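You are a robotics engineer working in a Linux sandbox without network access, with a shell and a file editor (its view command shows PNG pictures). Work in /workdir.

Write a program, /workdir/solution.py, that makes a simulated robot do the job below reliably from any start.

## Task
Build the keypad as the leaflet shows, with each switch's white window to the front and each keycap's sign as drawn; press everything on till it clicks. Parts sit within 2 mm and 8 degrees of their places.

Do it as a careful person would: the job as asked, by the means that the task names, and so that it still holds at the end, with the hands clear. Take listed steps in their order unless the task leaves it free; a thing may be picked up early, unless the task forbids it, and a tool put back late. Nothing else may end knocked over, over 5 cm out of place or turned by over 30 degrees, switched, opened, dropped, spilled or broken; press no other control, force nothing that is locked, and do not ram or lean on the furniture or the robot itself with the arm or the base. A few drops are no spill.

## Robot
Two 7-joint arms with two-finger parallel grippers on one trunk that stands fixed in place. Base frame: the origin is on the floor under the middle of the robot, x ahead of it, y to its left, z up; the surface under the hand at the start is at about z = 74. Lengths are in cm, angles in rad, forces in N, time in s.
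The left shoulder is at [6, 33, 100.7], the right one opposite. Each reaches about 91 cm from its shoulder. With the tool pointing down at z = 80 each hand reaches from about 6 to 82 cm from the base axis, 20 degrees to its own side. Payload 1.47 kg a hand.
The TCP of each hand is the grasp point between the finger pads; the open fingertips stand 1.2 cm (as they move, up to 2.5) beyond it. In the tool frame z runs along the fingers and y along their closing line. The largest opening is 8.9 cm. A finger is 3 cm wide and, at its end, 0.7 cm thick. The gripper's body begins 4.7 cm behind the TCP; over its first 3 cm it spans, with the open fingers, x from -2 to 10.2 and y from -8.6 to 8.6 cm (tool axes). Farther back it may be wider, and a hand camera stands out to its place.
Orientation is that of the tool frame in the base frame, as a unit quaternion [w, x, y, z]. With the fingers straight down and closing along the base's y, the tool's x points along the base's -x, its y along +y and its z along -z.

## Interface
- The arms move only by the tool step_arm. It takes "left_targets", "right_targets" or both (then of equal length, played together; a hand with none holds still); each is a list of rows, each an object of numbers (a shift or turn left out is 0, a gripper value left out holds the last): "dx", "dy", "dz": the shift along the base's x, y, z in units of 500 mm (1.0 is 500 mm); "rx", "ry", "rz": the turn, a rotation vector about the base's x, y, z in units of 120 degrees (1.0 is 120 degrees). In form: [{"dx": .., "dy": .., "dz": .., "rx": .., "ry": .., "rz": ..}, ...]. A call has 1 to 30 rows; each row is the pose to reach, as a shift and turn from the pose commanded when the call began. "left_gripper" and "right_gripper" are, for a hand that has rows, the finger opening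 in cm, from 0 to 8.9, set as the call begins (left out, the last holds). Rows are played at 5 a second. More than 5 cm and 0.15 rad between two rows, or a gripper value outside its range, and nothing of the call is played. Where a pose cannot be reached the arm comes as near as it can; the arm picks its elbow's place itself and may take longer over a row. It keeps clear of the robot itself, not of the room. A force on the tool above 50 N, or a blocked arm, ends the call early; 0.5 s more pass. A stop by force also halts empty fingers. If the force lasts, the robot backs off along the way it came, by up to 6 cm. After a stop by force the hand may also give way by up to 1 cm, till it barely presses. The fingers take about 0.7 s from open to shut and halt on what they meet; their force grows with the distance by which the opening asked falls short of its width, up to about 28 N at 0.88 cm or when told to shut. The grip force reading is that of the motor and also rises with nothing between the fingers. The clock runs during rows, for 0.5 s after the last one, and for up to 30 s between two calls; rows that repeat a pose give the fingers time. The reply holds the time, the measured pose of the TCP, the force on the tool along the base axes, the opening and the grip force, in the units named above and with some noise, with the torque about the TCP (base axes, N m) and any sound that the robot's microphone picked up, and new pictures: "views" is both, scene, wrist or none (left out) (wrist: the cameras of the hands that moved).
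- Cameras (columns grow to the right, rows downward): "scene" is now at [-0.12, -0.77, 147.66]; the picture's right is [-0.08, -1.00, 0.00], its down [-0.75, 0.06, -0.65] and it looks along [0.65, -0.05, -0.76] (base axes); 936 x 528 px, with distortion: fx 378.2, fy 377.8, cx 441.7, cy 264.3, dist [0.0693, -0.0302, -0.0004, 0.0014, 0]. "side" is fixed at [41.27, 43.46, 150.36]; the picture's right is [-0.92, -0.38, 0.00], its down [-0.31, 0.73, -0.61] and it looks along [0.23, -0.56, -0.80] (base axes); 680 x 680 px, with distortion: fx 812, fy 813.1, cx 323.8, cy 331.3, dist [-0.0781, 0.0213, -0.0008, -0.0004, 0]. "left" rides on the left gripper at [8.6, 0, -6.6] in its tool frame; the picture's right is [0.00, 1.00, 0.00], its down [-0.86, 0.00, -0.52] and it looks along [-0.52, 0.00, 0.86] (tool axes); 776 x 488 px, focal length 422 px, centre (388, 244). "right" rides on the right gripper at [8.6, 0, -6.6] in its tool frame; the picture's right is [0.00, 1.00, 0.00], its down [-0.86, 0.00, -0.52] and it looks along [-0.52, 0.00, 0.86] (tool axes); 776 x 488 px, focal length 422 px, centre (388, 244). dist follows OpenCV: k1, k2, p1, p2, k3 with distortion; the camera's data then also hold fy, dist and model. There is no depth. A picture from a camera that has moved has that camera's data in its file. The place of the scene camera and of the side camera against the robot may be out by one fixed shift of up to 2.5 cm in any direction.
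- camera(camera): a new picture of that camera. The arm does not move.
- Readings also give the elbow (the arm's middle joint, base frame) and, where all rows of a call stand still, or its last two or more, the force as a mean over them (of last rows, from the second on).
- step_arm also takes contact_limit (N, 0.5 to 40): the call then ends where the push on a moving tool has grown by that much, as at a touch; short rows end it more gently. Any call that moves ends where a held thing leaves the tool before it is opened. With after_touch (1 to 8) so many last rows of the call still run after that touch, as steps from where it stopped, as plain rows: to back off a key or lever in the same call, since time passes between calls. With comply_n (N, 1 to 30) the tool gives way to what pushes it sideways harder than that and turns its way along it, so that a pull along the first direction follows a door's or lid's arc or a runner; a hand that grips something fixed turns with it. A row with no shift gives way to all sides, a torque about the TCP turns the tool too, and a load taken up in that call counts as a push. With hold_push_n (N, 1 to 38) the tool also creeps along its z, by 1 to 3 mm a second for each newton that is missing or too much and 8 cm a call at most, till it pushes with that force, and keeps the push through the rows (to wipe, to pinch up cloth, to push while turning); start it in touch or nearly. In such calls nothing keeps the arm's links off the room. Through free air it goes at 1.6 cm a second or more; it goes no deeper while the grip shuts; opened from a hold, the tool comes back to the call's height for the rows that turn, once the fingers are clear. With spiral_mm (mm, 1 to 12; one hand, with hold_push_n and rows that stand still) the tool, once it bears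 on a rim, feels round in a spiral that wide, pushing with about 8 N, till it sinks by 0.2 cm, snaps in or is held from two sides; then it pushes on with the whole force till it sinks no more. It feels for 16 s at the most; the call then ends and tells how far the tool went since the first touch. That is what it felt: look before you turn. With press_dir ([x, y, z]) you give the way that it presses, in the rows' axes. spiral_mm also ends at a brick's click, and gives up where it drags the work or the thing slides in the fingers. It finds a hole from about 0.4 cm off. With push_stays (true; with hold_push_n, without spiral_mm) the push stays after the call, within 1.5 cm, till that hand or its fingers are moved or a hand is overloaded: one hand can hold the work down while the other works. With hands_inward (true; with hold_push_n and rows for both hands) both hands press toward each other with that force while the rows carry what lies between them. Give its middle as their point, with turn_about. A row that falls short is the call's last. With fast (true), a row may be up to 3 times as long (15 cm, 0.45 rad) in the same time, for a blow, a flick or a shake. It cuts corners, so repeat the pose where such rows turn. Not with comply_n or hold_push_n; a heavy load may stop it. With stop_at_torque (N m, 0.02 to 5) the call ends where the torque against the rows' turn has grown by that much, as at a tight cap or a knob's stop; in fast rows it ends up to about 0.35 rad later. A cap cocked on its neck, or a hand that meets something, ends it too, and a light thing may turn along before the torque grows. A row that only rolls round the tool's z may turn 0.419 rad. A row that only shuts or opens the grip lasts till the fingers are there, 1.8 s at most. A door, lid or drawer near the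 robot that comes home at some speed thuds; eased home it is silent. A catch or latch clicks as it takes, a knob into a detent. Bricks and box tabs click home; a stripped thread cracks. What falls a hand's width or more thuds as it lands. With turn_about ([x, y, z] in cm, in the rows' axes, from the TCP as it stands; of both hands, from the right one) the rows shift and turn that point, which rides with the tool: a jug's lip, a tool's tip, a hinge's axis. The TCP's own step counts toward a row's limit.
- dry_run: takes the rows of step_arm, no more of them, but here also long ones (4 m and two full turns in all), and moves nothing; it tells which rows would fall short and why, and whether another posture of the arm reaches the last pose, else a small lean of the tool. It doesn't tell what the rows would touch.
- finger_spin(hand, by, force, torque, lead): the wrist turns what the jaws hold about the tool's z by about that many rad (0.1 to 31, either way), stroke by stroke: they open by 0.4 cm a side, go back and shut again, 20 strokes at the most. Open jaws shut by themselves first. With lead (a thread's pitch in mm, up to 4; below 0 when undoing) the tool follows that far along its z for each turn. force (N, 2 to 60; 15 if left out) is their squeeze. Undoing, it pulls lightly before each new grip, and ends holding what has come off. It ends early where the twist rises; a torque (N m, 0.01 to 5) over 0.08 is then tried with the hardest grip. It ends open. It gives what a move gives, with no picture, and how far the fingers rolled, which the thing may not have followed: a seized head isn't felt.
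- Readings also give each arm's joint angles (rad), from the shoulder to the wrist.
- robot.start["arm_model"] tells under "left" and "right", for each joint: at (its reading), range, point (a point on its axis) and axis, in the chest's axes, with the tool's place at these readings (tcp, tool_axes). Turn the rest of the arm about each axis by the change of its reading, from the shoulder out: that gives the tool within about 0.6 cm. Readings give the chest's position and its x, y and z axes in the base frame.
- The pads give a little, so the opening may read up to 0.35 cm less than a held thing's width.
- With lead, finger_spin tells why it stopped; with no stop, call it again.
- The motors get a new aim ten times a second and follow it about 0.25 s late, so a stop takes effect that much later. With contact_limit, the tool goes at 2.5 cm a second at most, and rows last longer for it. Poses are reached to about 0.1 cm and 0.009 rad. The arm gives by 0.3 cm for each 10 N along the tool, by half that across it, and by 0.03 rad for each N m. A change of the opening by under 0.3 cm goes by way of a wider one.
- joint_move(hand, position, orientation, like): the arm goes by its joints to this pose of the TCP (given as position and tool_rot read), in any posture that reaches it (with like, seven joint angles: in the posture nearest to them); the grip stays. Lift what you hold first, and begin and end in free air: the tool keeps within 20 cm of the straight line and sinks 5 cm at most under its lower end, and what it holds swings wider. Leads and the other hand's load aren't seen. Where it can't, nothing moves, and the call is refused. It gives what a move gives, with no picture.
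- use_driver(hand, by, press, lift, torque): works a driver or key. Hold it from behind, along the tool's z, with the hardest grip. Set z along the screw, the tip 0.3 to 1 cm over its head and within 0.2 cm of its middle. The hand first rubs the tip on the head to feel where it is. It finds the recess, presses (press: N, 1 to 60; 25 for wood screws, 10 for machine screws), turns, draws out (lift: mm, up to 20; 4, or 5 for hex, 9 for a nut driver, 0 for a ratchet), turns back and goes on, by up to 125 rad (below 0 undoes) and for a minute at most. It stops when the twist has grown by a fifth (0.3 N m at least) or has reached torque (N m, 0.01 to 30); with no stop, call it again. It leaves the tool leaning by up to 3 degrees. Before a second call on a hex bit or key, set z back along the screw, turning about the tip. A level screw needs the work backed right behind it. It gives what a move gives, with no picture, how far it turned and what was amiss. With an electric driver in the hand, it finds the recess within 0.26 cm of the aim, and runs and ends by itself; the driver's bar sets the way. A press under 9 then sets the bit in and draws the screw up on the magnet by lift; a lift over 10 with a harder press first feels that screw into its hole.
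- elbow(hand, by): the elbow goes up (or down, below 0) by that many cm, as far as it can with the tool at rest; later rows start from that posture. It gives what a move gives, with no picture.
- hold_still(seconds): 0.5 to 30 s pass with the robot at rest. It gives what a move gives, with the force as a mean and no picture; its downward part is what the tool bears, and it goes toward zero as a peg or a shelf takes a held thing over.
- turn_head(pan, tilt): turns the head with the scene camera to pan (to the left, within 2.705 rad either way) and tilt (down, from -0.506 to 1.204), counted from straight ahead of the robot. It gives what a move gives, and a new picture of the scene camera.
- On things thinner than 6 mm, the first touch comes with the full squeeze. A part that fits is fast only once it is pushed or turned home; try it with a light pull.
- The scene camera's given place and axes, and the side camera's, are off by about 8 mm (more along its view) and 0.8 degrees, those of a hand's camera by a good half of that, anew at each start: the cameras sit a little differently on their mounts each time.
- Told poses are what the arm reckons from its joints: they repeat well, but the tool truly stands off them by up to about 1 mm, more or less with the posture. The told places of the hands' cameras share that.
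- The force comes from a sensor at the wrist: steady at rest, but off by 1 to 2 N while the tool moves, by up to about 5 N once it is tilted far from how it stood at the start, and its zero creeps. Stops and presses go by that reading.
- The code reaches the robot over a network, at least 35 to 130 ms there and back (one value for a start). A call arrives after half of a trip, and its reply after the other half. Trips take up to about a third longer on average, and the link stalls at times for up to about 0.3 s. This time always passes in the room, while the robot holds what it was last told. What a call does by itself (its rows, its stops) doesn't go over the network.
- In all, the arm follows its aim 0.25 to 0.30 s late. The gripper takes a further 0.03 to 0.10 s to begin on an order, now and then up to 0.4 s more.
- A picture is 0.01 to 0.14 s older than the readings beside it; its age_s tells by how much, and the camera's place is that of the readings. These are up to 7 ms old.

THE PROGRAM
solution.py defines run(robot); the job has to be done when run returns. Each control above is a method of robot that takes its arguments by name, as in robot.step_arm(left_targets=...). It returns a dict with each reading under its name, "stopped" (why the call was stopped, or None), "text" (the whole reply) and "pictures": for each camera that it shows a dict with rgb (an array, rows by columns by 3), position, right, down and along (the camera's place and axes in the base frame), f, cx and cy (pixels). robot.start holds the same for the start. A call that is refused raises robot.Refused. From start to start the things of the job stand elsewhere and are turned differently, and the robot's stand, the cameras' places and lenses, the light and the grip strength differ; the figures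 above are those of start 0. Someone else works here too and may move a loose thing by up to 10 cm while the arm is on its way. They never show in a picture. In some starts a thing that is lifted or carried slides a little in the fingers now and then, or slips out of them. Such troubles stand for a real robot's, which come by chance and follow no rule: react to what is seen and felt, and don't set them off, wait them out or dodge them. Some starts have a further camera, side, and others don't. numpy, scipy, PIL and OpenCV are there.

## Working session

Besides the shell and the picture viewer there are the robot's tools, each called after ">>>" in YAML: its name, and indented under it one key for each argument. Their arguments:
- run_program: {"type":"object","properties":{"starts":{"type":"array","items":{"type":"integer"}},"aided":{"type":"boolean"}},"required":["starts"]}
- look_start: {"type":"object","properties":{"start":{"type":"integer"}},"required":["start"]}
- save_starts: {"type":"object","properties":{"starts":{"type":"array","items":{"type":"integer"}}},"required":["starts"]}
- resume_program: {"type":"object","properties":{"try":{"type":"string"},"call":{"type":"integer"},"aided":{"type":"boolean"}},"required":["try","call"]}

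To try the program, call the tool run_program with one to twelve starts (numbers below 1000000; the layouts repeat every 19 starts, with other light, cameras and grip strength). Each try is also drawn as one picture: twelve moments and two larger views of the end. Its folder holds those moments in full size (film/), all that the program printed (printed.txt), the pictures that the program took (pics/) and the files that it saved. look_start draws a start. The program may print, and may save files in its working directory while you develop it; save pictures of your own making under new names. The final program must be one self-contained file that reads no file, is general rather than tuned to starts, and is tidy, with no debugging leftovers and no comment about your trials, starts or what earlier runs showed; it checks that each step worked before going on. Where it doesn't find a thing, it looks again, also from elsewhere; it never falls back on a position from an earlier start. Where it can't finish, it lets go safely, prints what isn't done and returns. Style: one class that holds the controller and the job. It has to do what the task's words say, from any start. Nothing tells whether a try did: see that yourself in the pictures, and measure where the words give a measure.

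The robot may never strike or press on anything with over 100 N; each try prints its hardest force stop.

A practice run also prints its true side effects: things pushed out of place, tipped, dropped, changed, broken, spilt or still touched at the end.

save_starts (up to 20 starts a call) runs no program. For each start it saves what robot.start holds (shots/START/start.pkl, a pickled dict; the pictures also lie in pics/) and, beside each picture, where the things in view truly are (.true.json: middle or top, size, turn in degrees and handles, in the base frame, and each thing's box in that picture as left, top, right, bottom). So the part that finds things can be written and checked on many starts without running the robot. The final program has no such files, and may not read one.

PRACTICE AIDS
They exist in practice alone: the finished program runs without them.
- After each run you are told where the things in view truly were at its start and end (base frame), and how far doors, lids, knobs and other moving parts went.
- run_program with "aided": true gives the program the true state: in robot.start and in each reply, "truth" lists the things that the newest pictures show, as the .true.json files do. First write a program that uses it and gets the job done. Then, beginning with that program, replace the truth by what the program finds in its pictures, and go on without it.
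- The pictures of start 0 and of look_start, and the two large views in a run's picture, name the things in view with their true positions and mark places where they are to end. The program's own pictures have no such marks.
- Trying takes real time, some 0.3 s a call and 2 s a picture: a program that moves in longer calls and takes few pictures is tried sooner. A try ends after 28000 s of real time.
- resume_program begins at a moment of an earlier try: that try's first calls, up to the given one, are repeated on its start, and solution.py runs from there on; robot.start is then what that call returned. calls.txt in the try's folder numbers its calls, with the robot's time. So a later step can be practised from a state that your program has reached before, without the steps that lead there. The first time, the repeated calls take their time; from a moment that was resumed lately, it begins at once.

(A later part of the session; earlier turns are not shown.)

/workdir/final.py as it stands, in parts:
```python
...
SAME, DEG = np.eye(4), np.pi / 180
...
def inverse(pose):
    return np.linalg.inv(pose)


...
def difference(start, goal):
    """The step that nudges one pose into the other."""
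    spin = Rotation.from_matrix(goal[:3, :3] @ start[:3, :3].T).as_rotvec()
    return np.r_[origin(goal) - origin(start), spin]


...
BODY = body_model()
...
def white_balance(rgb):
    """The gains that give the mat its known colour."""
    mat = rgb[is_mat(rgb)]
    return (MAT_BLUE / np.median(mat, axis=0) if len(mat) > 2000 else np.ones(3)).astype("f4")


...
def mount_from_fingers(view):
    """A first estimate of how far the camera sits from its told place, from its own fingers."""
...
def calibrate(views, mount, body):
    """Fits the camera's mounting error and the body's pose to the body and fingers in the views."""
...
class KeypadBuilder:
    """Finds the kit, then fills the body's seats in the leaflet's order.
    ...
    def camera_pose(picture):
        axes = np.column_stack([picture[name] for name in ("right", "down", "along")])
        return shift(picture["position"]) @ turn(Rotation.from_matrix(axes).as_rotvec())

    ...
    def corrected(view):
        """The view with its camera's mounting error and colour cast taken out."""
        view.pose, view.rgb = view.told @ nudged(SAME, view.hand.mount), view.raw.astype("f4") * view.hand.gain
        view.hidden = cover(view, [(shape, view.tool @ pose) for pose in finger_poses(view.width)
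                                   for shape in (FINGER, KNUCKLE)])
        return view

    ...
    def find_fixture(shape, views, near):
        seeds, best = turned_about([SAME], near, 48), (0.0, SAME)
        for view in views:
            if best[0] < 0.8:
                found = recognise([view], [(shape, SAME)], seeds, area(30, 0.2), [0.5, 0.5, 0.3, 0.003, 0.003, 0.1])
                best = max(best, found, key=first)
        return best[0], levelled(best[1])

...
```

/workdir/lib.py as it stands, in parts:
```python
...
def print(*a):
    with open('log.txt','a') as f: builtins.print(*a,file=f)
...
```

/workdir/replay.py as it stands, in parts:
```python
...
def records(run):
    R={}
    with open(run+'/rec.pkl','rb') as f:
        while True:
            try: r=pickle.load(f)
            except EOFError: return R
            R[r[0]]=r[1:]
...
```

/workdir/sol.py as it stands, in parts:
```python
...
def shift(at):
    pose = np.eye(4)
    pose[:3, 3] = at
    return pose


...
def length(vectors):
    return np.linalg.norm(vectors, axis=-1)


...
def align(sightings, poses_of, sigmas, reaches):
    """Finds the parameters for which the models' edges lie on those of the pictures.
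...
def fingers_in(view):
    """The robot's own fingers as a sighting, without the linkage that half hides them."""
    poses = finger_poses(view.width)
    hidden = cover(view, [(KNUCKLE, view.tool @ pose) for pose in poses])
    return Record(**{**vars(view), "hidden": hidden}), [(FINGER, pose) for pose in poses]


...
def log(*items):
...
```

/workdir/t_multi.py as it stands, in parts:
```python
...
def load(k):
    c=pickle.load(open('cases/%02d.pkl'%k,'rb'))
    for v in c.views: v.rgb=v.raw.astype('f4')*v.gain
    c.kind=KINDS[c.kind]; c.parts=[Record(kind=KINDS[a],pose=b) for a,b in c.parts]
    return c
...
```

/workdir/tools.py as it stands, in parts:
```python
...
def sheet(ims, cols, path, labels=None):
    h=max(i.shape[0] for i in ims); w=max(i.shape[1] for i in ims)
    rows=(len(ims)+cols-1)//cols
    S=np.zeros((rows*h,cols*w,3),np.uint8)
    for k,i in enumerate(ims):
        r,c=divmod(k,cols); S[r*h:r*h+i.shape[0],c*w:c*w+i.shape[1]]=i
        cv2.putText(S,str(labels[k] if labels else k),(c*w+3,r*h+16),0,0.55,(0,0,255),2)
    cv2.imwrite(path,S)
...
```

```bash
cd /workdir && cmp solution.py final.py && echo "solution == final" && cat tools.py | head -30 && python - <<'EOF'
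import glob,cv2,numpy as np
from tools import sheet
ims,labs=[],[]
for run in sorted(glob.glob('/workdir/runs/020_*')):
    f=sorted(glob.glob(run+'/pics/*.png'),key=lambda p:int(p.split('/')[-1].split('_')[0]))[-1]
    im=cv2.rotate(cv2.imread(f),cv2.ROTATE_180)
    ims.append(cv2.resize(im[64:424,208:568],(450,450),interpolation=cv2.INTER_CUBIC)); labs.append(run.split('_')[-1]+' '+f.split('/')[-1])
sheet(ims,4,'v/end020.png',labs)
EOF
head -60 runs/020_start59/calls.txt | cut -c1-140; ls runs/020_start59/pics | head -50 | tr '\n' ' '
```

```text
solution == final
import cv2, numpy as np
def sheet(ims, cols, path, labels=None):
    h=max(i.shape[0] for i in ims); w=max(i.shape[1] for i in ims)
    rows=(len(ims)+cols-1)//cols
    S=np.zeros((rows*h,cols*w,3),np.uint8)
    for k,i in enumerate(ims):
        r,c=divmod(k,cols); S[r*h:r*h+i.shape[0],c*w:c*w+i.shape[1]]=i
        cv2.putText(S,str(labels[k] if labels else k),(c*w+3,r*h+16),0,0.55,(0,0,255),2)
    cv2.imwrite(path,S)
import pickle,glob
def lastrun(): return sorted(glob.glob('/workdir/runs/*_start*'))[-1]
def shots(r=None): return pickle.load(open((r or lastrun())+'/shots.pkl','rb'))
def up(s,gam=0.7): return (255*(cv2.rotate(s['rgb'][:,:,::-1].copy(),cv2.ROTATE_180)/255.)**gam).astype('u1')
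def crop(im,cx,cy,r,k=3): 
    return cv2.resize(cv2.getRectSubPix(im,(2*r,2*r),(cx,cy)),None,fx=k,fy=k,interpolation=cv2.INTER_CUBIC)
def pj(s,P):
    d=np.array(P)-s['position']; w=d@s['along']; return 776-(d@s['right']/w*s['f']+s['cx']),488-(d@s['down']/w*s['f']+s['cy'])
1 1.8 s joint_move
2 2.6 s step_arm
3 2.7 s camera
4 4.0 s step_arm
5 4.4 s camera
6 6.3 s step_arm
7 6.4 s camera
8 7.6 s step_arm
9 7.8 s camera
10 9.2 s joint_move
11 10.1 s step_arm
12 10.2 s camera
13 11.4 s step_arm
14 11.6 s camera
15 13.5 s step_arm
16 13.6 s camera
17 14.9 s step_arm
18 15.0 s camera
19 19.1 s step_arm
20 21.3 s step_arm
21 21.4 s camera
22 24.9 s step_arm
23 25.1 s camera
24 28.7 s step_arm
25 31.6 s step_arm
26 31.7 s camera
27 35.2 s step_arm
28 35.3 s camera
29 38.8 s step_arm
30 40.4 s joint_move
31 41.3 s step_arm
32 41.4 s camera
33 42.8 s step_arm
34 42.9 s camera
35 44.8 s step_arm
36 44.9 s camera
37 46.2 s step_arm
38 46.3 s camera
39 48.0 s joint_move
40 48.8 s step_arm
41 48.9 s camera
42 50.2 s step_arm
43 50.3 s camera
44 52.1 s step_arm
45 52.3 s camera
46 53.5 s step_arm
47 53.6 s camera
48 58.1 s step_arm
49 60.9 s step_arm
50 61.0 s camera
51 65.3 s step_arm
52 65.4 s camera
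53 69.3 s step_arm
54 72.2 s step_arm
55 72.3 s camera
56 75.8 s step_arm
57 75.9 s camera
58 100.2 s step_arm
59 102.8 s step_arm
60 102.9 s camera
000_left.json 000_left.png 000_right.json 000_right.png 000_scene.json 000_scene.png 000_side.json 000_side.png 003_left.json 003_left.png 005_left.json 005_left.png 008_left.json 008_left.png 010_left.json 010_left.png 013_right.json 013_right.png 016_right.json 016_right.png 018_right.json 018_right.png 020_right.json 020_right.png 024_left.json 024_left.png 027_left.json 027_left.png 031_right.json 031_right.png 033_right.json 033_right.png 038_left.json 038_left.png 040_left.json 040_left.png 043_left.json 043_left.png 045_left.json 045_left.png 048_right.json 048_right.png 051_right.json 051_right.png 053_right.json 053_right.png 055_right.json 055_right.png 059_left.json 059_left.png 
```

View /workdir/v/end020.png

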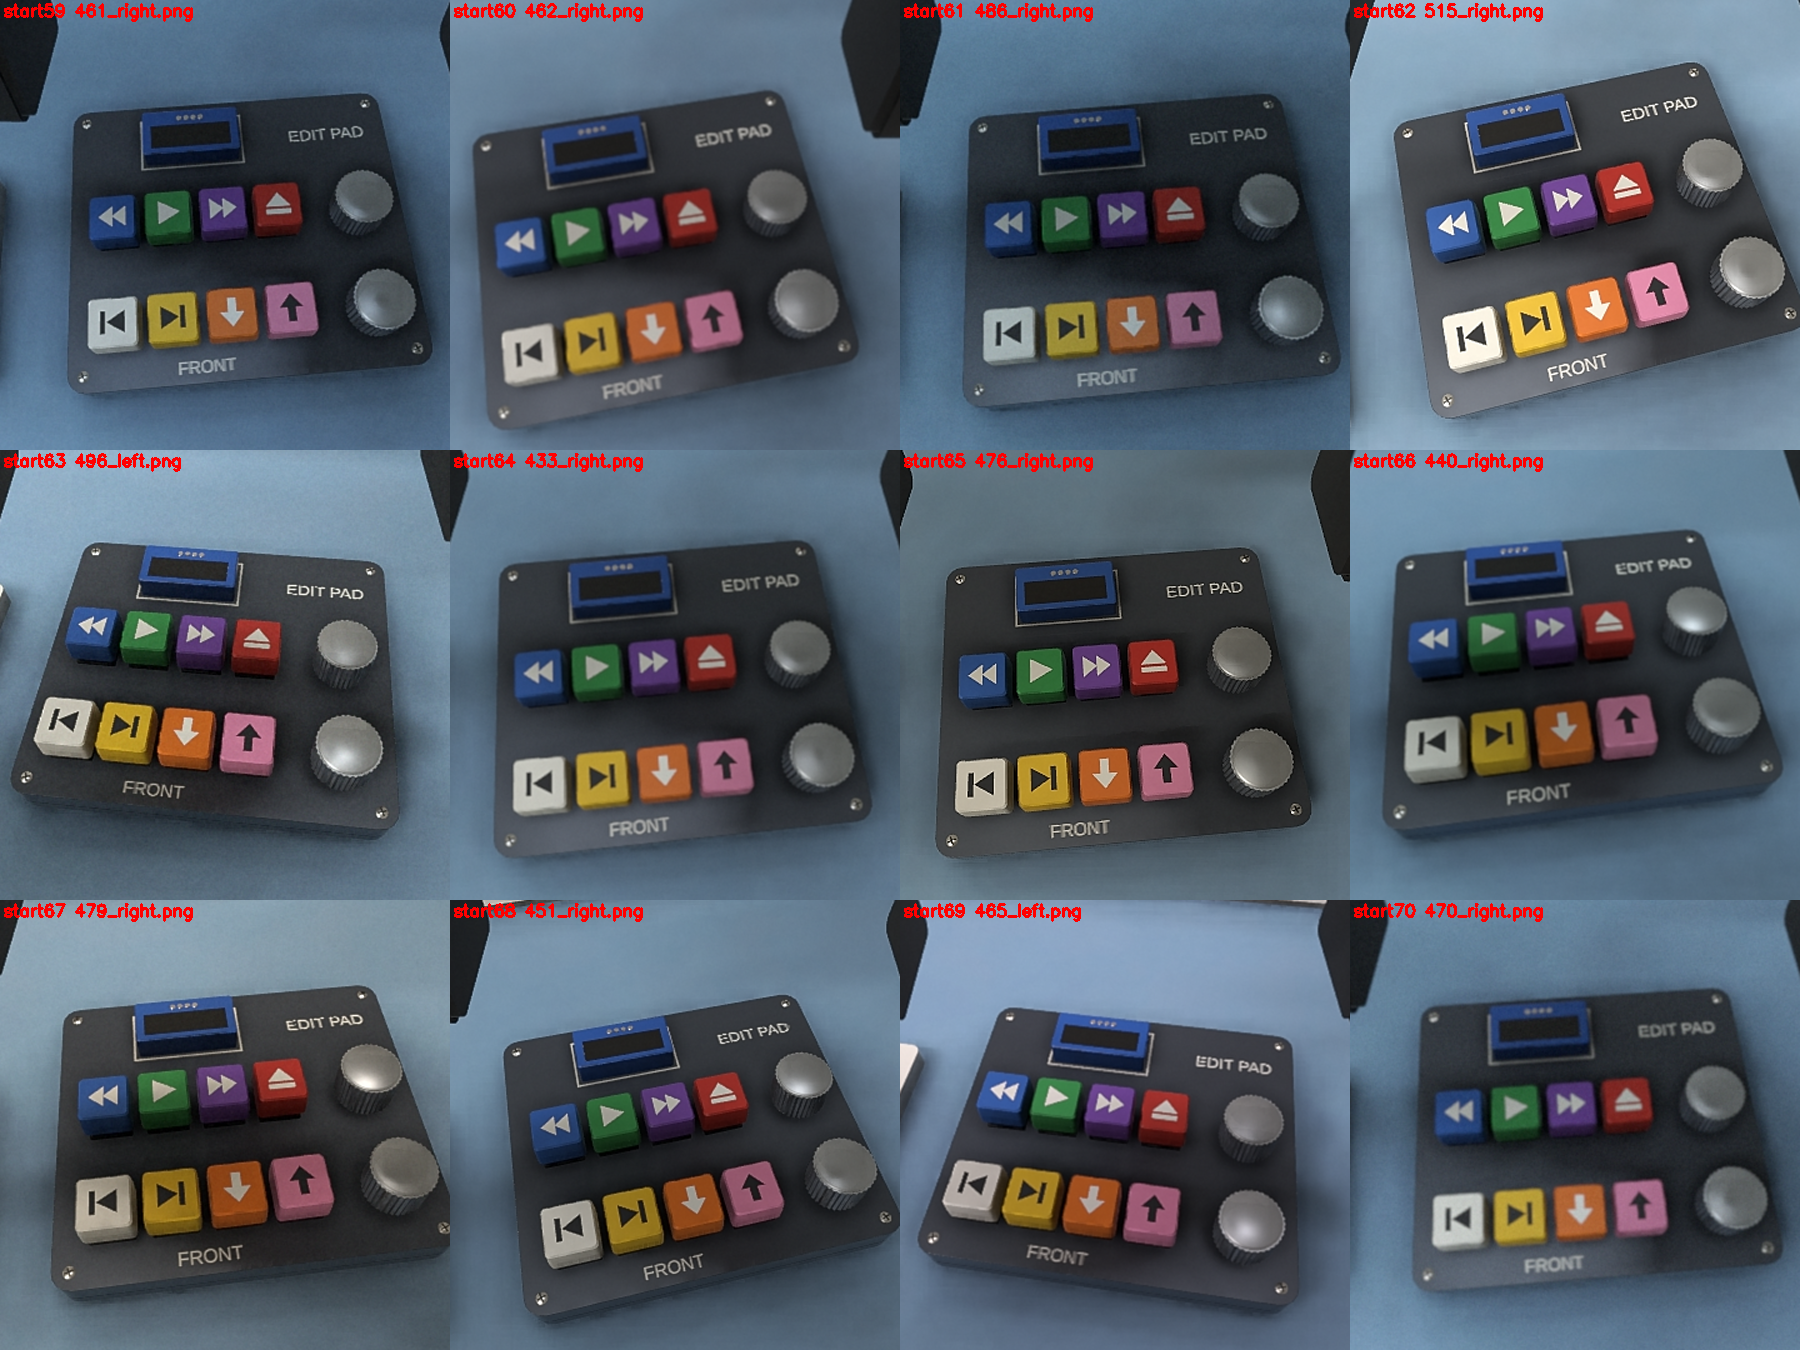

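```bash
cd /workdir && cat runs/020_start59/pics/013_right.json; echo; cat > t_cal59.py <<'EOF'
import json,cv2,numpy as np,sys
import final as S
from final import *
np.set_printoptions(precision=3,suppress=True,linewidth=170)
run='runs/020_start59/pics/'
def pic(n):
    p=json.load(open(run+n+'.json')); p['rgb']=cv2.imread(run+n+'.png')[:,:,::-1].copy(); return p
print({k:v for k,v in pic('000_right').items() if k!='rgb'})
EOF
python t_cal59.py; python - <<'EOF'
import cv2
from tools import sheet
n=['013','016','031','033','048','051']
import glob
fs=sorted(glob.glob('/workdir/runs/020_start59/pics/0[0-6]*_right.png'))
print(fs)
sheet([cv2.resize(cv2.rotate(cv2.imread(f),cv2.ROTATE_180),None,fx=.6,fy=.6,interpolation=cv2.INTER_AREA) for f in fs],4,'/workdir/v/c59.png',[f.split('/')[-1] for f in fs])
EOF
```

```text
{"position": [47.89, -12.03, 110.01], "right": [0.0976, 0.9953, 0.0011], "down": [0.9395, -0.0925, 0.33], "along": [0.3285, -0.0311, -0.944], "f": 421.5, "cx": 388.0, "cy": 244.0, "age_s": 0.084}
{'position': [36.18, -11.48, 110.94], 'right': [0.0002, 1.0, 0.0006], 'down': [0.8557, -0.0005, 0.5176], 'along': [0.5176, 0.0004, -0.8557], 'f': 421.5, 'cx': 388.0, 'cy': 244.0, 'age_s': 0.068}
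['/workdir/runs/020_start59/pics/000_right.png', '/workdir/runs/020_start59/pics/013_right.png', '/workdir/runs/020_start59/pics/016_right.png', '/workdir/runs/020_start59/pics/018_right.png', '/workdir/runs/020_start59/pics/020_right.png', '/workdir/runs/020_start59/pics/031_right.png', '/workdir/runs/020_start59/pics/033_right.png', '/workdir/runs/020_start59/pics/048_right.png', '/workdir/runs/020_start59/pics/051_right.png', '/workdir/runs/020_start59/pics/053_right.png', '/workdir/runs/020_start59/pics/055_right.png', '/workdir/runs/020_start59/pics/066_right.png', '/workdir/runs/020_start59/pics/068_right.png']
```

View /workdir/v/c59.png

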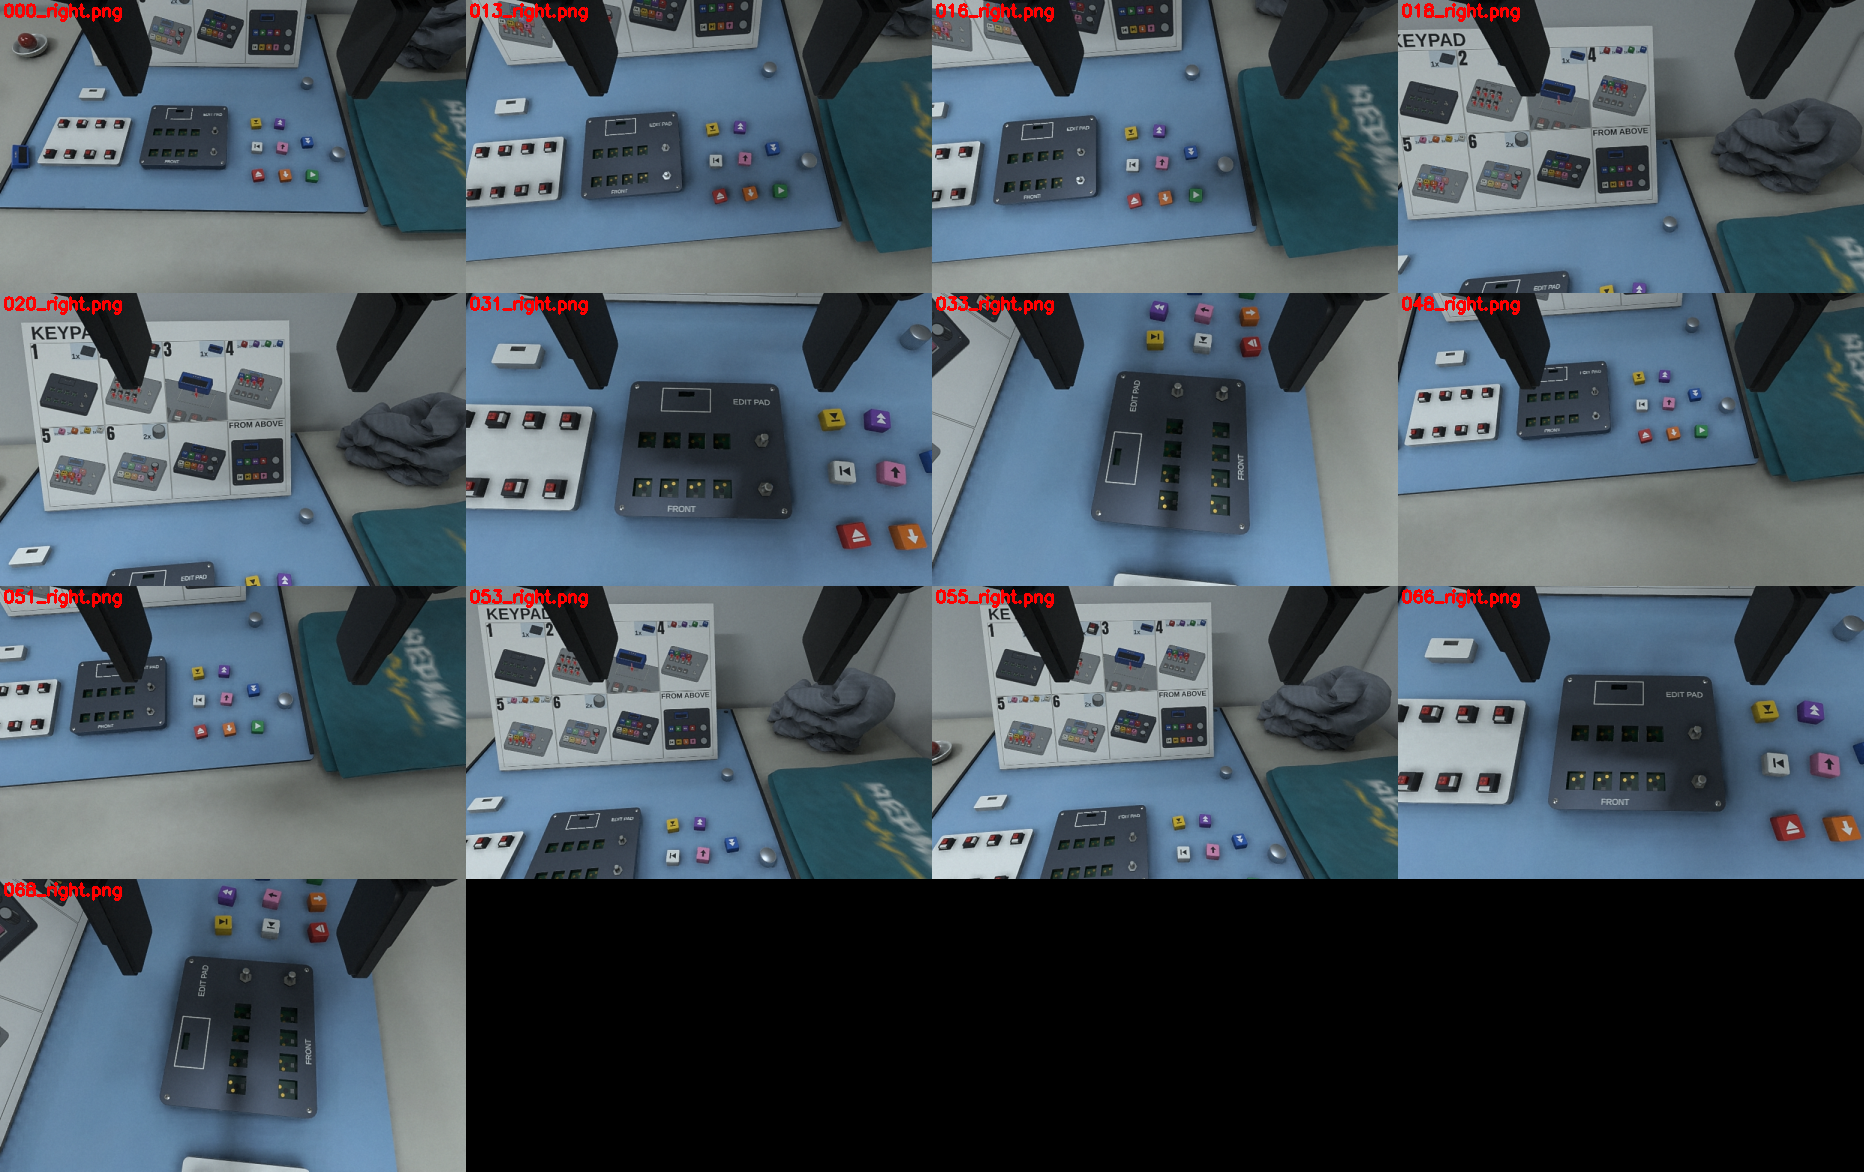

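>>> save_starts:
  starts: [59]

```text
shots/59: start.pkl, pics/000_scene.true.json, pics/000_right.true.json, pics/000_left.true.json, pics/000_side.true.json
```

```bash
cd /workdir && cat > t_cal59.py <<'EOF'
import json,cv2,numpy as np,sys,pickle
from final import *
np.set_printoptions(precision=3,suppress=True,linewidth=170)
run='runs/020_start59/pics/'
def pic(n):
    p=json.load(open(run+n+'.json')); p['rgb']=cv2.imread(run+n+'.png')[:,:,::-1].copy(); return p
j=KeypadBuilder(Record(start=pickle.load(open('shots/59/start.pkl','rb'))))
def view(n):
    hand=j.hands[n.endswith('right')]; p=pic(n); told=j.camera_pose(p)
    return j.corrected(Record(hand=hand,raw=p['rgb'],f=p['f'],told=told,width=8.88,centre=np.array([p['cx'],p['cy']])-.5,tool=told@inverse(hand.camera)))
if __name__=='__main__':
  for ahead,L,R in ((48,['003','005','024','027'],['013','016','031','033']),(40,['038','040','059','062'],['048','051','066','068'])):
    V=[[view(n+'_left') for n in L],[view(n+'_right') for n in R]]
    for hand,own in zip(j.hands,V):
        hand.mount,hand.gain=np.zeros(6),white_balance(np.vstack([v.raw for v in own[:2]]))
        hand.mount=mount_from_fingers(j.corrected(own[0])); print(hand.name,'from fingers',hand.mount)
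    down=[j.corrected(v) for own in V for v in own[:2]]
    score,body=j.find_fixture(BODY,down,[ahead+12,0,76.4]); print('body',score,difference(SAME,body))
    for hand,own in zip(j.hands,V):
        m,pose,shares=calibrate([j.corrected(v) for v in own],hand.mount,body); print(hand.name,m,difference(SAME,pose),shares)
EOF
ls runs/020_start59/pics | grep -E "^06.*left.png"; python t_cal59.py
```

```text
062_left.png
left from fingers [-0.138 -0.224 -0.236  0.     0.     0.   ]
right from fingers [ 0.611  0.491 -1.084  0.     0.     0.   ]
body 0.8436571508279687 [60.006 -3.087 76.323  0.     0.     0.008]
left [-0.078 -0.147 -0.334  0.005  0.001  0.01 ] [59.737 -2.976 76.355  0.    -0.     0.   ] [0.883 0.895 0.887 0.891 0.878 0.823 0.877 0.857]
right [ 0.515  0.43  -0.987  0.003  0.003 -0.01 ] [59.727 -3.041 76.972  0.     0.    -0.004] [0.909 0.918 0.871 0.903 0.472 0.37  0.371 0.382]
left from fingers [-0.144 -0.231 -0.232  0.     0.     0.   ]
right from fingers [ 0.45   0.379 -0.483  0.     0.     0.   ]
body 0.8283290407787804 [60.053 -3.035 76.359  0.     0.     0.009]
left [-0.073 -0.141 -0.339  0.006  0.001  0.011] [59.732 -3.005 76.357  0.     0.    -0.   ] [0.911 0.927 0.893 0.88  0.856 0.822 0.906 0.864]
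right [ 0.496  0.059 -0.422 -0.002  0.003 -0.012] [59.719 -3.07  76.381 -0.     0.    -0.002] [0.952 0.947 0.866 0.921 0.822 0.824 0.808 0.787]
```

```bash
cd /workdir && cat > t_mount.py <<'EOF'
"""collects the first two sweep views of each hand and the calibrated mount of every logged run"""
import glob,re,pickle,replay,numpy as np,sol
from sol import *
out=[]
for run in sorted(glob.glob('runs/01[1-9]_*')):
    try:
        R=replay.records(run); cal=re.findall(r'calibrated (\w+) \[(.*?)\]',open(run+'/log.txt').read())
        if len(cal)!=2 or R[0][2]['t']>0: continue
        j=replay.job(run,None,'/dev/null')
    except Exception as e: continue
    for name,m in cal:
        ns=[n for n,r in R.items() if r[0]=='camera' and r[1]['camera']==name][:2]
        vs=[replay.view(run,n,j,R) for n in ns]
        for v in vs: del v.rgb,v.hidden
        out.append((run[5:],name,np.array(m.split(),float),vs))
import t_cal59 as c
for ns,m in ((('013','016'),[.496,.059,-.422,-.002,.003,-.012]),(('048','051'),[.496,.059,-.422,-.002,.003,-.012])):
    vs=[c.view(n+'_right') for n in ns]
    for v in vs: del v.rgb,v.hidden
    out.append(('020_59_'+ns[0],'right',np.array(m),vs))
pickle.dump(out,open('/tmp/mounts.pkl','wb')); print(len(out))
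M=np.array([o[2] for o in out]); print(M.std(0),abs(M).max(0))
EOF
python t_mount.py
cat > t_mount2.py <<'EOF'
import pickle,numpy as np,time
from sol import *
np.set_printoptions(precision=2,suppress=True,linewidth=170)
D=pickle.load(open('/tmp/mounts.pkl','rb'))
def prep(vs):
    h=vs[0].hand; h.mount,h.gain=np.zeros(6),white_balance(np.vstack([v.raw for v in vs]))
    return [KeypadBuilder.corrected(Record(**vars(v))) for v in vs]
if __name__=='__main__':
    E=[]
    for run,name,m,vs in D:
        for k,view in enumerate(prep(vs)):
            sighting, told = fingers_in(view), inverse(view.told) @ view.tool
            res=[]
            for ahead in np.arange(-1.6, 1.7, 0.4):
                x, shares = align([sighting], lambda x: [shift(-x - ahead * Z) @ told], [0.6, 0.6, 0.3],(50, 10, 4))
                res.append((shares[0],x+ahead*Z))
            s,x=max(res,key=first); err=length(x-m[:3]); good=sum(length(r[1]-m[:3])<0.3 for r in res); E.append((err,s,good))
            if err>0.3 or good<2: print(run,name,k,'err %.2f share %.2f good starts %d'%(err,s,good),x,m[:3],np.array([r[0] for r in res]))
    E=np.array(E); print(len(E),np.percentile(E,[0,1,5,50,95,99,100],axis=0))
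EOF
time python t_mount2.py
```

```text
114
[0.3   0.25  0.539 0.005 0.004 0.005] [0.83  0.72  1.48  0.012 0.014 0.015]
011_start11 left 0 err 0.03 share 0.58 good starts 1 [-0.46  0.19  0.41] [-0.48  0.18  0.42] [0.22 0.3  0.36 0.37 0.41 0.58 0.37 0.21 0.2 ]
011_start11 left 1 err 0.02 share 0.53 good starts 1 [-0.46  0.18  0.42] [-0.48  0.18  0.42] [0.28 0.29 0.26 0.4  0.39 0.53 0.36 0.29 0.27]
011_start11 right 0 err 0.13 share 0.76 good starts 1 [0.14 0.12 0.04] [ 0.14  0.24 -0.02] [0.26 0.35 0.35 0.42 0.76 0.45 0.41 0.32 0.19]
011_start11 right 1 err 0.13 share 0.72 good starts 1 [0.14 0.13 0.04] [ 0.14  0.24 -0.02] [0.29 0.3  0.4  0.41 0.72 0.47 0.41 0.31 0.21]
011_start12 right 1 err 0.05 share 0.59 good starts 1 [-0.43 -0.01 -0.33] [-0.46 -0.04 -0.31] [0.3  0.37 0.37 0.59 0.3  0.24 0.35 0.27 0.26]
011_start14 left 1 err 0.03 share 0.52 good starts 1 [ 0.59 -0.05  0.21] [ 0.6  -0.03  0.2 ] [0.26 0.3  0.4  0.42 0.52 0.34 0.31 0.32 0.28]
011_start16 right 0 err 0.08 share 0.67 good starts 1 [ 0.29  0.19 -0.31] [ 0.21  0.18 -0.32] [0.31 0.38 0.53 0.67 0.42 0.44 0.3  0.21 0.33]
011_start5 left 0 err 0.14 share 0.73 good starts 1 [-0.66 -0.12  0.03] [-0.77 -0.2   0.07] [0.22 0.23 0.35 0.27 0.73 0.3  0.35 0.26 0.22]
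011_start5 left 1 err 0.14 share 0.71 good starts 1 [-0.66 -0.12  0.03] [-0.77 -0.2   0.07] [0.26 0.35 0.37 0.35 0.71 0.27 0.3  0.23 0.23]
011_start5 right 0 err 0.03 share 0.69 good starts 1 [ 0.08 -0.11  1.5 ] [ 0.06 -0.1   1.47] [0.2  0.21 0.18 0.19 0.24 0.29 0.29 0.34 0.69]
011_start7 right 0 err 0.07 share 0.75 good starts 1 [ 0.05 -0.13  0.59] [ 0.12 -0.11  0.57] [0.25 0.31 0.31 0.4  0.46 0.75 0.48 0.38 0.28]
011_start7 right 1 err 0.07 share 0.71 good starts 1 [ 0.05 -0.13  0.59] [ 0.12 -0.11  0.57] [0.27 0.26 0.28 0.31 0.37 0.71 0.49 0.35 0.27]
012_start2 right 1 err 0.11 share 0.78 good starts 1 [-0.03 -0.07 -0.36] [-0.14 -0.07 -0.37] [0.28 0.34 0.42 0.78 0.46 0.39 0.32 0.25 0.24]
012_start23 left 0 err 0.06 share 0.70 good starts 1 [ 0.53 -0.16  0.08] [ 0.47 -0.15  0.06] [0.27 0.28 0.31 0.38 0.7  0.36 0.3  0.19 0.26]
012_start23 left 1 err 0.06 share 0.72 good starts 1 [ 0.53 -0.16  0.08] [ 0.47 -0.15  0.06] [0.27 0.3  0.28 0.35 0.72 0.42 0.35 0.21 0.26]
012_start23 right 1 err 0.09 share 0.72 good starts 1 [ 0.24 -0.07 -0.26] [ 0.16 -0.08 -0.26] [0.29 0.33 0.32 0.72 0.41 0.43 0.26 0.27 0.23]
012_start7 right 0 err 0.06 share 0.74 good starts 1 [ 0.05 -0.13  0.59] [ 0.1  -0.11  0.57] [0.27 0.3  0.3  0.42 0.47 0.74 0.46 0.34 0.27]
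012_start7 right 1 err 0.06 share 0.74 good starts 1 [ 0.05 -0.13  0.59] [ 0.1  -0.11  0.57] [0.26 0.32 0.28 0.34 0.36 0.74 0.43 0.31 0.28]
013_start1 right 0 err 0.05 share 0.52 good starts 1 [ 0.26 -0.16  0.43] [ 0.28 -0.13  0.41] [0.26 0.23 0.39 0.39 0.41 0.52 0.42 0.37 0.17]
013_start1 right 1 err 0.05 share 0.44 good starts 1 [ 0.25 -0.16  0.43] [ 0.28 -0.13  0.41] [0.17 0.22 0.37 0.39 0.36 0.44 0.37 0.29 0.3 ]
013_start8 left 0 err 0.04 share 0.77 good starts 1 [-0.26 -0.62  0.02] [-0.3  -0.62  0.02] [0.21 0.26 0.32 0.41 0.77 0.36 0.24 0.21 0.22]
013_start8 left 1 err 0.04 share 0.75 good starts 1 [-0.26 -0.61  0.03] [-0.3  -0.62  0.02] [0.21 0.25 0.39 0.31 0.75 0.32 0.26 0.24 0.27]
013_start8 right 1 err 0.07 share 0.78 good starts 1 [-0.46 -0.04 -0.33] [-0.39 -0.04 -0.35] [0.28 0.36 0.38 0.78 0.28 0.28 0.24 0.2  0.27]
014_start10 right 0 err 0.08 share 0.81 good starts 1 [-0.23 -0.22  0.5 ] [-0.31 -0.2   0.5 ] [0.22 0.26 0.3  0.29 0.52 0.81 0.34 0.3  0.26]
014_start10 right 1 err 0.08 share 0.77 good starts 1 [-0.23 -0.22  0.5 ] [-0.31 -0.2   0.5 ] [0.17 0.24 0.25 0.31 0.4  0.77 0.34 0.27 0.25]
014_start9 left 0 err 0.05 share 0.56 good starts 1 [0.63 0.05 0.12] [0.59 0.07 0.1 ] [0.32 0.34 0.29 0.34 0.56 0.38 0.35 0.3  0.25]
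014_start9 left 1 err 0.04 share 0.63 good starts 1 [0.63 0.07 0.1 ] [0.59 0.07 0.1 ] [0.27 0.37 0.33 0.37 0.63 0.37 0.33 0.31 0.24]
016_start16 right 0 err 0.07 share 0.70 good starts 1 [ 0.29  0.19 -0.31] [ 0.22  0.19 -0.32] [0.32 0.4  0.51 0.7  0.43 0.43 0.29 0.13 0.31]
016_start16 right 1 err 0.07 share 0.65 good starts 1 [ 0.29  0.19 -0.32] [ 0.22  0.19 -0.32] [0.32 0.34 0.39 0.65 0.44 0.39 0.28 0.17 0.16]
016_start5 left 0 err 0.16 share 0.73 good starts 1 [-0.66 -0.12  0.03] [-0.79 -0.2   0.07] [0.2  0.24 0.35 0.36 0.73 0.31 0.33 0.25 0.3 ]
016_start5 left 1 err 0.16 share 0.71 good starts 1 [-0.66 -0.12  0.03] [-0.79 -0.2   0.07] [0.23 0.22 0.38 0.36 0.71 0.28 0.31 0.24 0.23]
017_start30 right 1 err 0.14 share 0.70 good starts 1 [-0.1  -0.22  0.31] [ 0.04 -0.21  0.28] [0.37 0.35 0.4  0.41 0.53 0.7  0.39 0.29 0.35]
017_start35 right 0 err 0.07 share 0.61 good starts 1 [ 0.44 -0.12 -0.45] [ 0.48 -0.17 -0.43] [0.36 0.51 0.48 0.61 0.33 0.29 0.23 0.3  0.39]
017_start37 left 0 err 0.08 share 0.83 good starts 1 [-0.48  0.02  0.91] [-0.43  0.07  0.87] [0.22 0.26 0.25 0.26 0.3  0.25 0.83 0.44 0.33]
017_start37 left 1 err 0.08 share 0.81 good starts 1 [-0.48  0.02  0.91] [-0.43  0.07  0.87] [0.23 0.2  0.3  0.39 0.34 0.28 0.81 0.44 0.32]
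017_start38 left 1 err 0.09 share 0.64 good starts 1 [0.35 0.45 0.38] [0.31 0.38 0.41] [0.14 0.22 0.25 0.38 0.41 0.64 0.37 0.3  0.26]
017_start38 right 1 err 0.10 share 0.73 good starts 1 [0.01 0.14 0.27] [-0.07  0.08  0.29] [0.33 0.4  0.45 0.43 0.44 0.73 0.42 0.36 0.29]
017_start41 right 1 err 0.08 share 0.72 good starts 1 [-0.18 -0.35  0.95] [-0.11 -0.38  0.94] [0.3  0.32 0.24 0.25 0.29 0.31 0.72 0.39 0.23]
017_start43 right 0 err 0.05 share 0.59 good starts 1 [-0.07 -0.12  0.07] [-0.12 -0.14  0.07] [0.21 0.25 0.35 0.34 0.59 0.4  0.35 0.26 0.25]
017_start43 right 1 err 0.05 share 0.56 good starts 1 [-0.07 -0.13  0.08] [-0.12 -0.14  0.07] [0.22 0.28 0.32 0.36 0.56 0.34 0.33 0.27 0.27]
018_start32 right 1 err 0.08 share 0.85 good starts 1 [-0.14 -0.22  0.1 ] [-0.12 -0.16  0.06] [0.3  0.27 0.34 0.39 0.85 0.39 0.28 0.31 0.3 ]
018_start33 left 0 err 0.06 share 0.85 good starts 1 [ 0.32 -0.15  0.15] [ 0.34 -0.1   0.13] [0.24 0.27 0.36 0.38 0.85 0.4  0.41 0.25 0.26]
018_start33 left 1 err 0.06 share 0.85 good starts 1 [ 0.31 -0.15  0.16] [ 0.34 -0.1   0.13] [0.27 0.28 0.35 0.37 0.85 0.39 0.43 0.25 0.26]
018_start34 right 0 err 0.11 share 0.77 good starts 1 [ 0.09 -0.63 -0.3 ] [ 0.1  -0.53 -0.34] [0.31 0.37 0.54 0.77 0.47 0.43 0.27 0.26 0.32]
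018_start34 right 1 err 0.11 share 0.82 good starts 1 [ 0.09 -0.63 -0.29] [ 0.1  -0.53 -0.34] [0.28 0.35 0.39 0.82 0.51 0.36 0.34 0.3  0.28]
018_start40 right 1 err 0.05 share 0.76 good starts 1 [ 0.1  -0.18 -0.34] [ 0.06 -0.16 -0.36] [0.28 0.34 0.43 0.76 0.49 0.34 0.34 0.28 0.23]
018_start42 left 1 err 0.04 share 0.67 good starts 1 [ 0.19  0.13 -0.39] [ 0.19  0.16 -0.42] [0.31 0.3  0.34 0.67 0.41 0.34 0.27 0.18 0.21]
018_start42 right 0 err 0.07 share 0.79 good starts 1 [0.38 0.04 0.81] [ 0.42 -0.01  0.84] [0.16 0.27 0.27 0.42 0.42 0.36 0.79 0.41 0.39]
018_start42 right 1 err 0.07 share 0.79 good starts 1 [0.38 0.04 0.81] [ 0.42 -0.01  0.84] [0.26 0.23 0.25 0.28 0.3  0.33 0.79 0.34 0.4 ]
018_start44 left 0 err 0.05 share 0.45 good starts 1 [ 0.12 -0.13  1.21] [ 0.1  -0.18  1.22] [0.23 0.23 0.24 0.24 0.32 0.37 0.35 0.45 0.37]
018_start44 left 1 err 0.07 share 0.61 good starts 1 [ 0.09 -0.11  1.23] [ 0.1  -0.18  1.22] [0.22 0.2  0.22 0.21 0.31 0.35 0.33 0.61 0.4 ]
018_start44 right 0 err 0.13 share 0.78 good starts 1 [-0.57 -0.19 -0.04] [-0.48 -0.12 -0.09] [0.24 0.35 0.44 0.4  0.78 0.24 0.21 0.25 0.27]
018_start54 left 0 err 0.10 share 0.59 good starts 1 [-0.39  0.09  0.4 ] [-0.38  0.    0.44] [0.22 0.24 0.28 0.27 0.3  0.59 0.33 0.35 0.22]
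018_start54 left 1 err 0.11 share 0.61 good starts 1 [-0.38  0.1   0.39] [-0.38  0.    0.44] [0.21 0.28 0.28 0.41 0.4  0.61 0.37 0.31 0.21]
018_start54 right 0 err 0.05 share 0.71 good starts 1 [-0.13  0.39 -0.05] [-0.16  0.42 -0.06] [0.23 0.33 0.37 0.45 0.71 0.49 0.41 0.28 0.24]
018_start54 right 1 err 0.05 share 0.71 good starts 1 [-0.13  0.39 -0.04] [-0.16  0.42 -0.06] [0.25 0.3  0.34 0.41 0.71 0.42 0.39 0.3  0.22]
019_start47 left 1 err 0.06 share 0.47 good starts 1 [-0.17 -0.06  0.05] [-0.14 -0.11  0.06] [0.28 0.34 0.37 0.41 0.47 0.39 0.35 0.23 0.28]
019_start47 right 0 err 0.10 share 0.86 good starts 1 [ 0.17 -0.31 -0.35] [ 0.21 -0.23 -0.39] [0.37 0.41 0.58 0.86 0.54 0.42 0.29 0.28 0.33]
019_start47 right 1 err 0.10 share 0.85 good starts 1 [ 0.17 -0.31 -0.35] [ 0.21 -0.23 -0.39] [0.33 0.4  0.45 0.85 0.49 0.42 0.27 0.26 0.25]
019_start50 left 0 err 0.08 share 0.85 good starts 1 [-0.19  0.   -0.47] [-0.23  0.07 -0.51] [0.43 0.46 0.55 0.85 0.5  0.47 0.33 0.24 0.28]
019_start51 left 1 err 0.10 share 0.77 good starts 1 [ 0.91 -0.29 -0.57] [ 0.83 -0.25 -0.61] [0.3  0.32 0.32 0.77 0.29 0.25 0.22 0.21 0.23]
019_start51 right 0 err 0.08 share 0.48 good starts 1 [0.25 0.45 0.74] [0.18 0.46 0.71] [0.3  0.3  0.34 0.24 0.4  0.39 0.48 0.42 0.33]
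019_start51 right 1 err 0.07 share 0.43 good starts 1 [0.25 0.46 0.73] [0.18 0.46 0.71] [0.3  0.27 0.23 0.24 0.35 0.36 0.43 0.39 0.34]
019_start52 left 0 err 0.07 share 0.84 good starts 1 [0.2  0.04 0.56] [0.2  0.1  0.53] [0.16 0.14 0.28 0.35 0.41 0.84 0.41 0.34 0.24]
019_start52 left 1 err 0.07 share 0.78 good starts 1 [0.2  0.04 0.56] [0.2  0.1  0.53] [0.21 0.27 0.26 0.35 0.38 0.78 0.39 0.36 0.2 ]
019_start52 right 0 err 0.11 share 0.77 good starts 1 [ 0.38 -0.28  0.38] [ 0.27 -0.31  0.39] [0.21 0.23 0.36 0.41 0.4  0.77 0.31 0.33 0.25]
019_start53 left 1 err 0.09 share 0.56 good starts 1 [ 0.14 -0.69  0.55] [ 0.18 -0.62  0.51] [0.15 0.19 0.2  0.29 0.42 0.56 0.38 0.31 0.27]
019_start53 right 0 err 0.15 share 0.70 good starts 1 [ 0.24 -0.08 -0.27] [ 0.35 -0.17 -0.23] [0.25 0.35 0.44 0.7  0.42 0.34 0.26 0.19 0.26]
019_start53 right 1 err 0.14 share 0.67 good starts 1 [ 0.24 -0.08 -0.27] [ 0.35 -0.17 -0.23] [0.22 0.37 0.36 0.67 0.48 0.35 0.22 0.23 0.22]
019_start57 right 0 err 0.06 share 0.51 good starts 1 [ 0.32  0.02 -0.49] [ 0.36 -0.02 -0.47] [0.34 0.41 0.35 0.51 0.43 0.39 0.21 0.2  0.25]
019_start57 right 1 err 0.05 share 0.50 good starts 1 [ 0.32  0.01 -0.48] [ 0.36 -0.02 -0.47] [0.34 0.39 0.4  0.5  0.42 0.41 0.23 0.2  0.29]
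019_start58 right 0 err 0.06 share 0.64 good starts 1 [ 0.26 -0.05  1.29] [ 0.31 -0.08  1.29] [0.18 0.34 0.22 0.26 0.24 0.28 0.34 0.64 0.49]
019_start58 right 1 err 0.06 share 0.68 good starts 1 [ 0.25 -0.05  1.29] [ 0.31 -0.08  1.29] [0.17 0.19 0.2  0.23 0.27 0.29 0.34 0.68 0.39]
020_59_013 right 0 err 0.80 share 0.41 good starts 1 [ 0.61  0.49 -1.08] [ 0.5   0.06 -0.42] [0.32 0.41 0.41 0.27 0.35 0.35 0.29 0.22 0.3 ]
020_59_013 right 1 err 0.12 share 0.40 good starts 1 [ 0.6   0.11 -0.43] [ 0.5   0.06 -0.42] [0.31 0.29 0.31 0.4  0.38 0.29 0.26 0.27 0.18]
020_59_048 right 0 err 0.33 share 0.43 good starts 0 [ 0.45  0.38 -0.48] [ 0.5   0.06 -0.42] [0.32 0.32 0.38 0.43 0.35 0.34 0.26 0.26 0.33]
228 [[0.   0.4  0.  ]
 [0.01 0.43 1.  ]
 [0.02 0.5  1.  ]
 [0.07 0.72 2.  ]
 [0.16 0.85 2.  ]
 [0.2  0.88 2.73]
 [0.8  0.88 3.  ]]
real	2m0.786s
user	3m45.112s
sys	0m3.051s
```

```bash
cd /workdir && cat > t_mount3.py <<'EOF'
import sys,time
from t_mount2 import *
cv2.setNumThreads(1)
def new(view):
    sighting, told = fingers_in(view), inverse(view.told) @ view.tool
    def fitted(start, reaches):
        x, shares = align([sighting], lambda x: [shift(-x - start) @ told], [0.6, 0.6, 0.3], reaches)
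        return shares[0], start + x
    rough = sorted((fitted(ahead * Z, (50, 10, 4)) for ahead in np.arange(-2.2, 2.3, 0.15)), key=first)
    return rough,[fitted(start, (20, 10, 4, 3)) for _, start in rough[-5:]]
E=[]
for run,name,m,vs in D[int(sys.argv[1])::2]:
    for k,view in enumerate(prep(vs)[:1+run.startswith('020')]):
        t=time.process_time(); rough,fine=new(view); t=time.process_time()-t
        s,x=max(fine,key=first); err=length(x-m[:3]); good=sum(length(r[1]-m[:3])<0.3 for r in rough); gf=sum(length(r[1]-m[:3])<0.3 for r in fine)
        wrong=max([0]+[r[0] for r in fine+rough if length(r[1]-m[:3])>0.3]); E.append((err,s,good,gf,s-wrong,t))
        if err>0.25 or gf<2 or s-wrong<0.15 or run.startswith('020'): print(run,name,k,'err %.2f share %.2f wrong %.2f good %d %d'%(err,s,wrong,good,gf),x,m[:3])
E=np.array(E); print(len(E),'err share good goodfine margin time\n',np.percentile(E,[0,5,50,95,100],axis=0))
EOF
(OMP_NUM_THREADS=1 python t_mount3.py 0 > /tmp/m0.txt & OMP_NUM_THREADS=1 python t_mount3.py 1 > /tmp/m1.txt; wait); cat /tmp/m0.txt /tmp/m1.txt
```

```text
011_start14 left 0 err 0.03 share 0.48 wrong 0.41 good 3 3 [ 0.59 -0.05  0.22] [ 0.6  -0.03  0.2 ]
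012_start14 left 0 err 0.05 share 0.49 wrong 0.42 good 3 3 [ 0.6  -0.05  0.23] [ 0.59 -0.02  0.19]
014_start9 left 0 err 0.06 share 0.53 wrong 0.42 good 4 4 [0.63 0.05 0.13] [0.59 0.07 0.1 ]
019_start47 left 0 err 0.07 share 0.59 wrong 0.45 good 4 5 [-0.17 -0.05  0.04] [-0.14 -0.11  0.06]
019_start48 left 0 err 0.03 share 0.61 wrong 0.48 good 5 5 [ 0.2  -0.28 -0.56] [ 0.17 -0.29 -0.57]
020_59_013 right 0 err 0.14 share 0.60 wrong 0.46 good 4 3 [ 0.61  0.05 -0.33] [ 0.5   0.06 -0.42]
020_59_013 right 1 err 0.15 share 0.57 wrong 0.41 good 5 4 [ 0.61  0.05 -0.33] [ 0.5   0.06 -0.42]
58 err share good goodfine margin time
 [[0.01 0.48 3.   3.   0.07 1.38]
 [0.02 0.53 3.   3.   0.13 1.48]
 [0.06 0.75 4.   4.5  0.3  1.9 ]
 [0.15 0.87 6.   5.   0.48 2.17]
 [0.17 0.88 6.   5.   0.5  2.29]]
011_start12 right 0 err 0.04 share 0.62 wrong 0.49 good 5 4 [-0.43 -0.04 -0.29] [-0.46 -0.04 -0.31]
017_start35 right 0 err 0.07 share 0.62 wrong 0.54 good 3 3 [ 0.44 -0.11 -0.45] [ 0.48 -0.17 -0.43]
018_start27 right 0 err 0.09 share 0.55 wrong 0.49 good 5 2 [0.31 0.04 0.12] [0.22 0.03 0.11]
018_start28 right 0 err 0.07 share 0.58 wrong 0.45 good 5 4 [ 0.01 -0.1   1.04] [ 0.08 -0.1   1.04]
019_start49 right 0 err 0.04 share 0.51 wrong 0.40 good 6 5 [ 0.01 -0.1  -0.27] [-0.02 -0.09 -0.3 ]
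019_start51 right 0 err 0.59 share 0.54 wrong 0.54 good 4 4 [-0.02  0.34  0.17] [0.18 0.46 0.71]
019_start56 right 0 err 0.05 share 0.44 wrong 0.33 good 5 5 [-0.16  0.1   0.56] [-0.12  0.06  0.56]
020_59_048 right 0 err 0.15 share 0.61 wrong 0.44 good 4 4 [ 0.61  0.05 -0.33] [ 0.5   0.06 -0.42]
020_59_048 right 1 err 0.14 share 0.57 wrong 0.36 good 5 5 [ 0.61  0.05 -0.33] [ 0.5   0.06 -0.42]
58 err share good goodfine margin time
 [[0.   0.44 3.   2.   0.   1.39]
 [0.02 0.55 3.   3.   0.11 1.56]
 [0.08 0.73 5.   4.   0.26 2.  ]
 [0.15 0.82 6.   5.   0.39 2.34]
 [0.59 0.87 6.   5.   0.45 2.5 ]]
```

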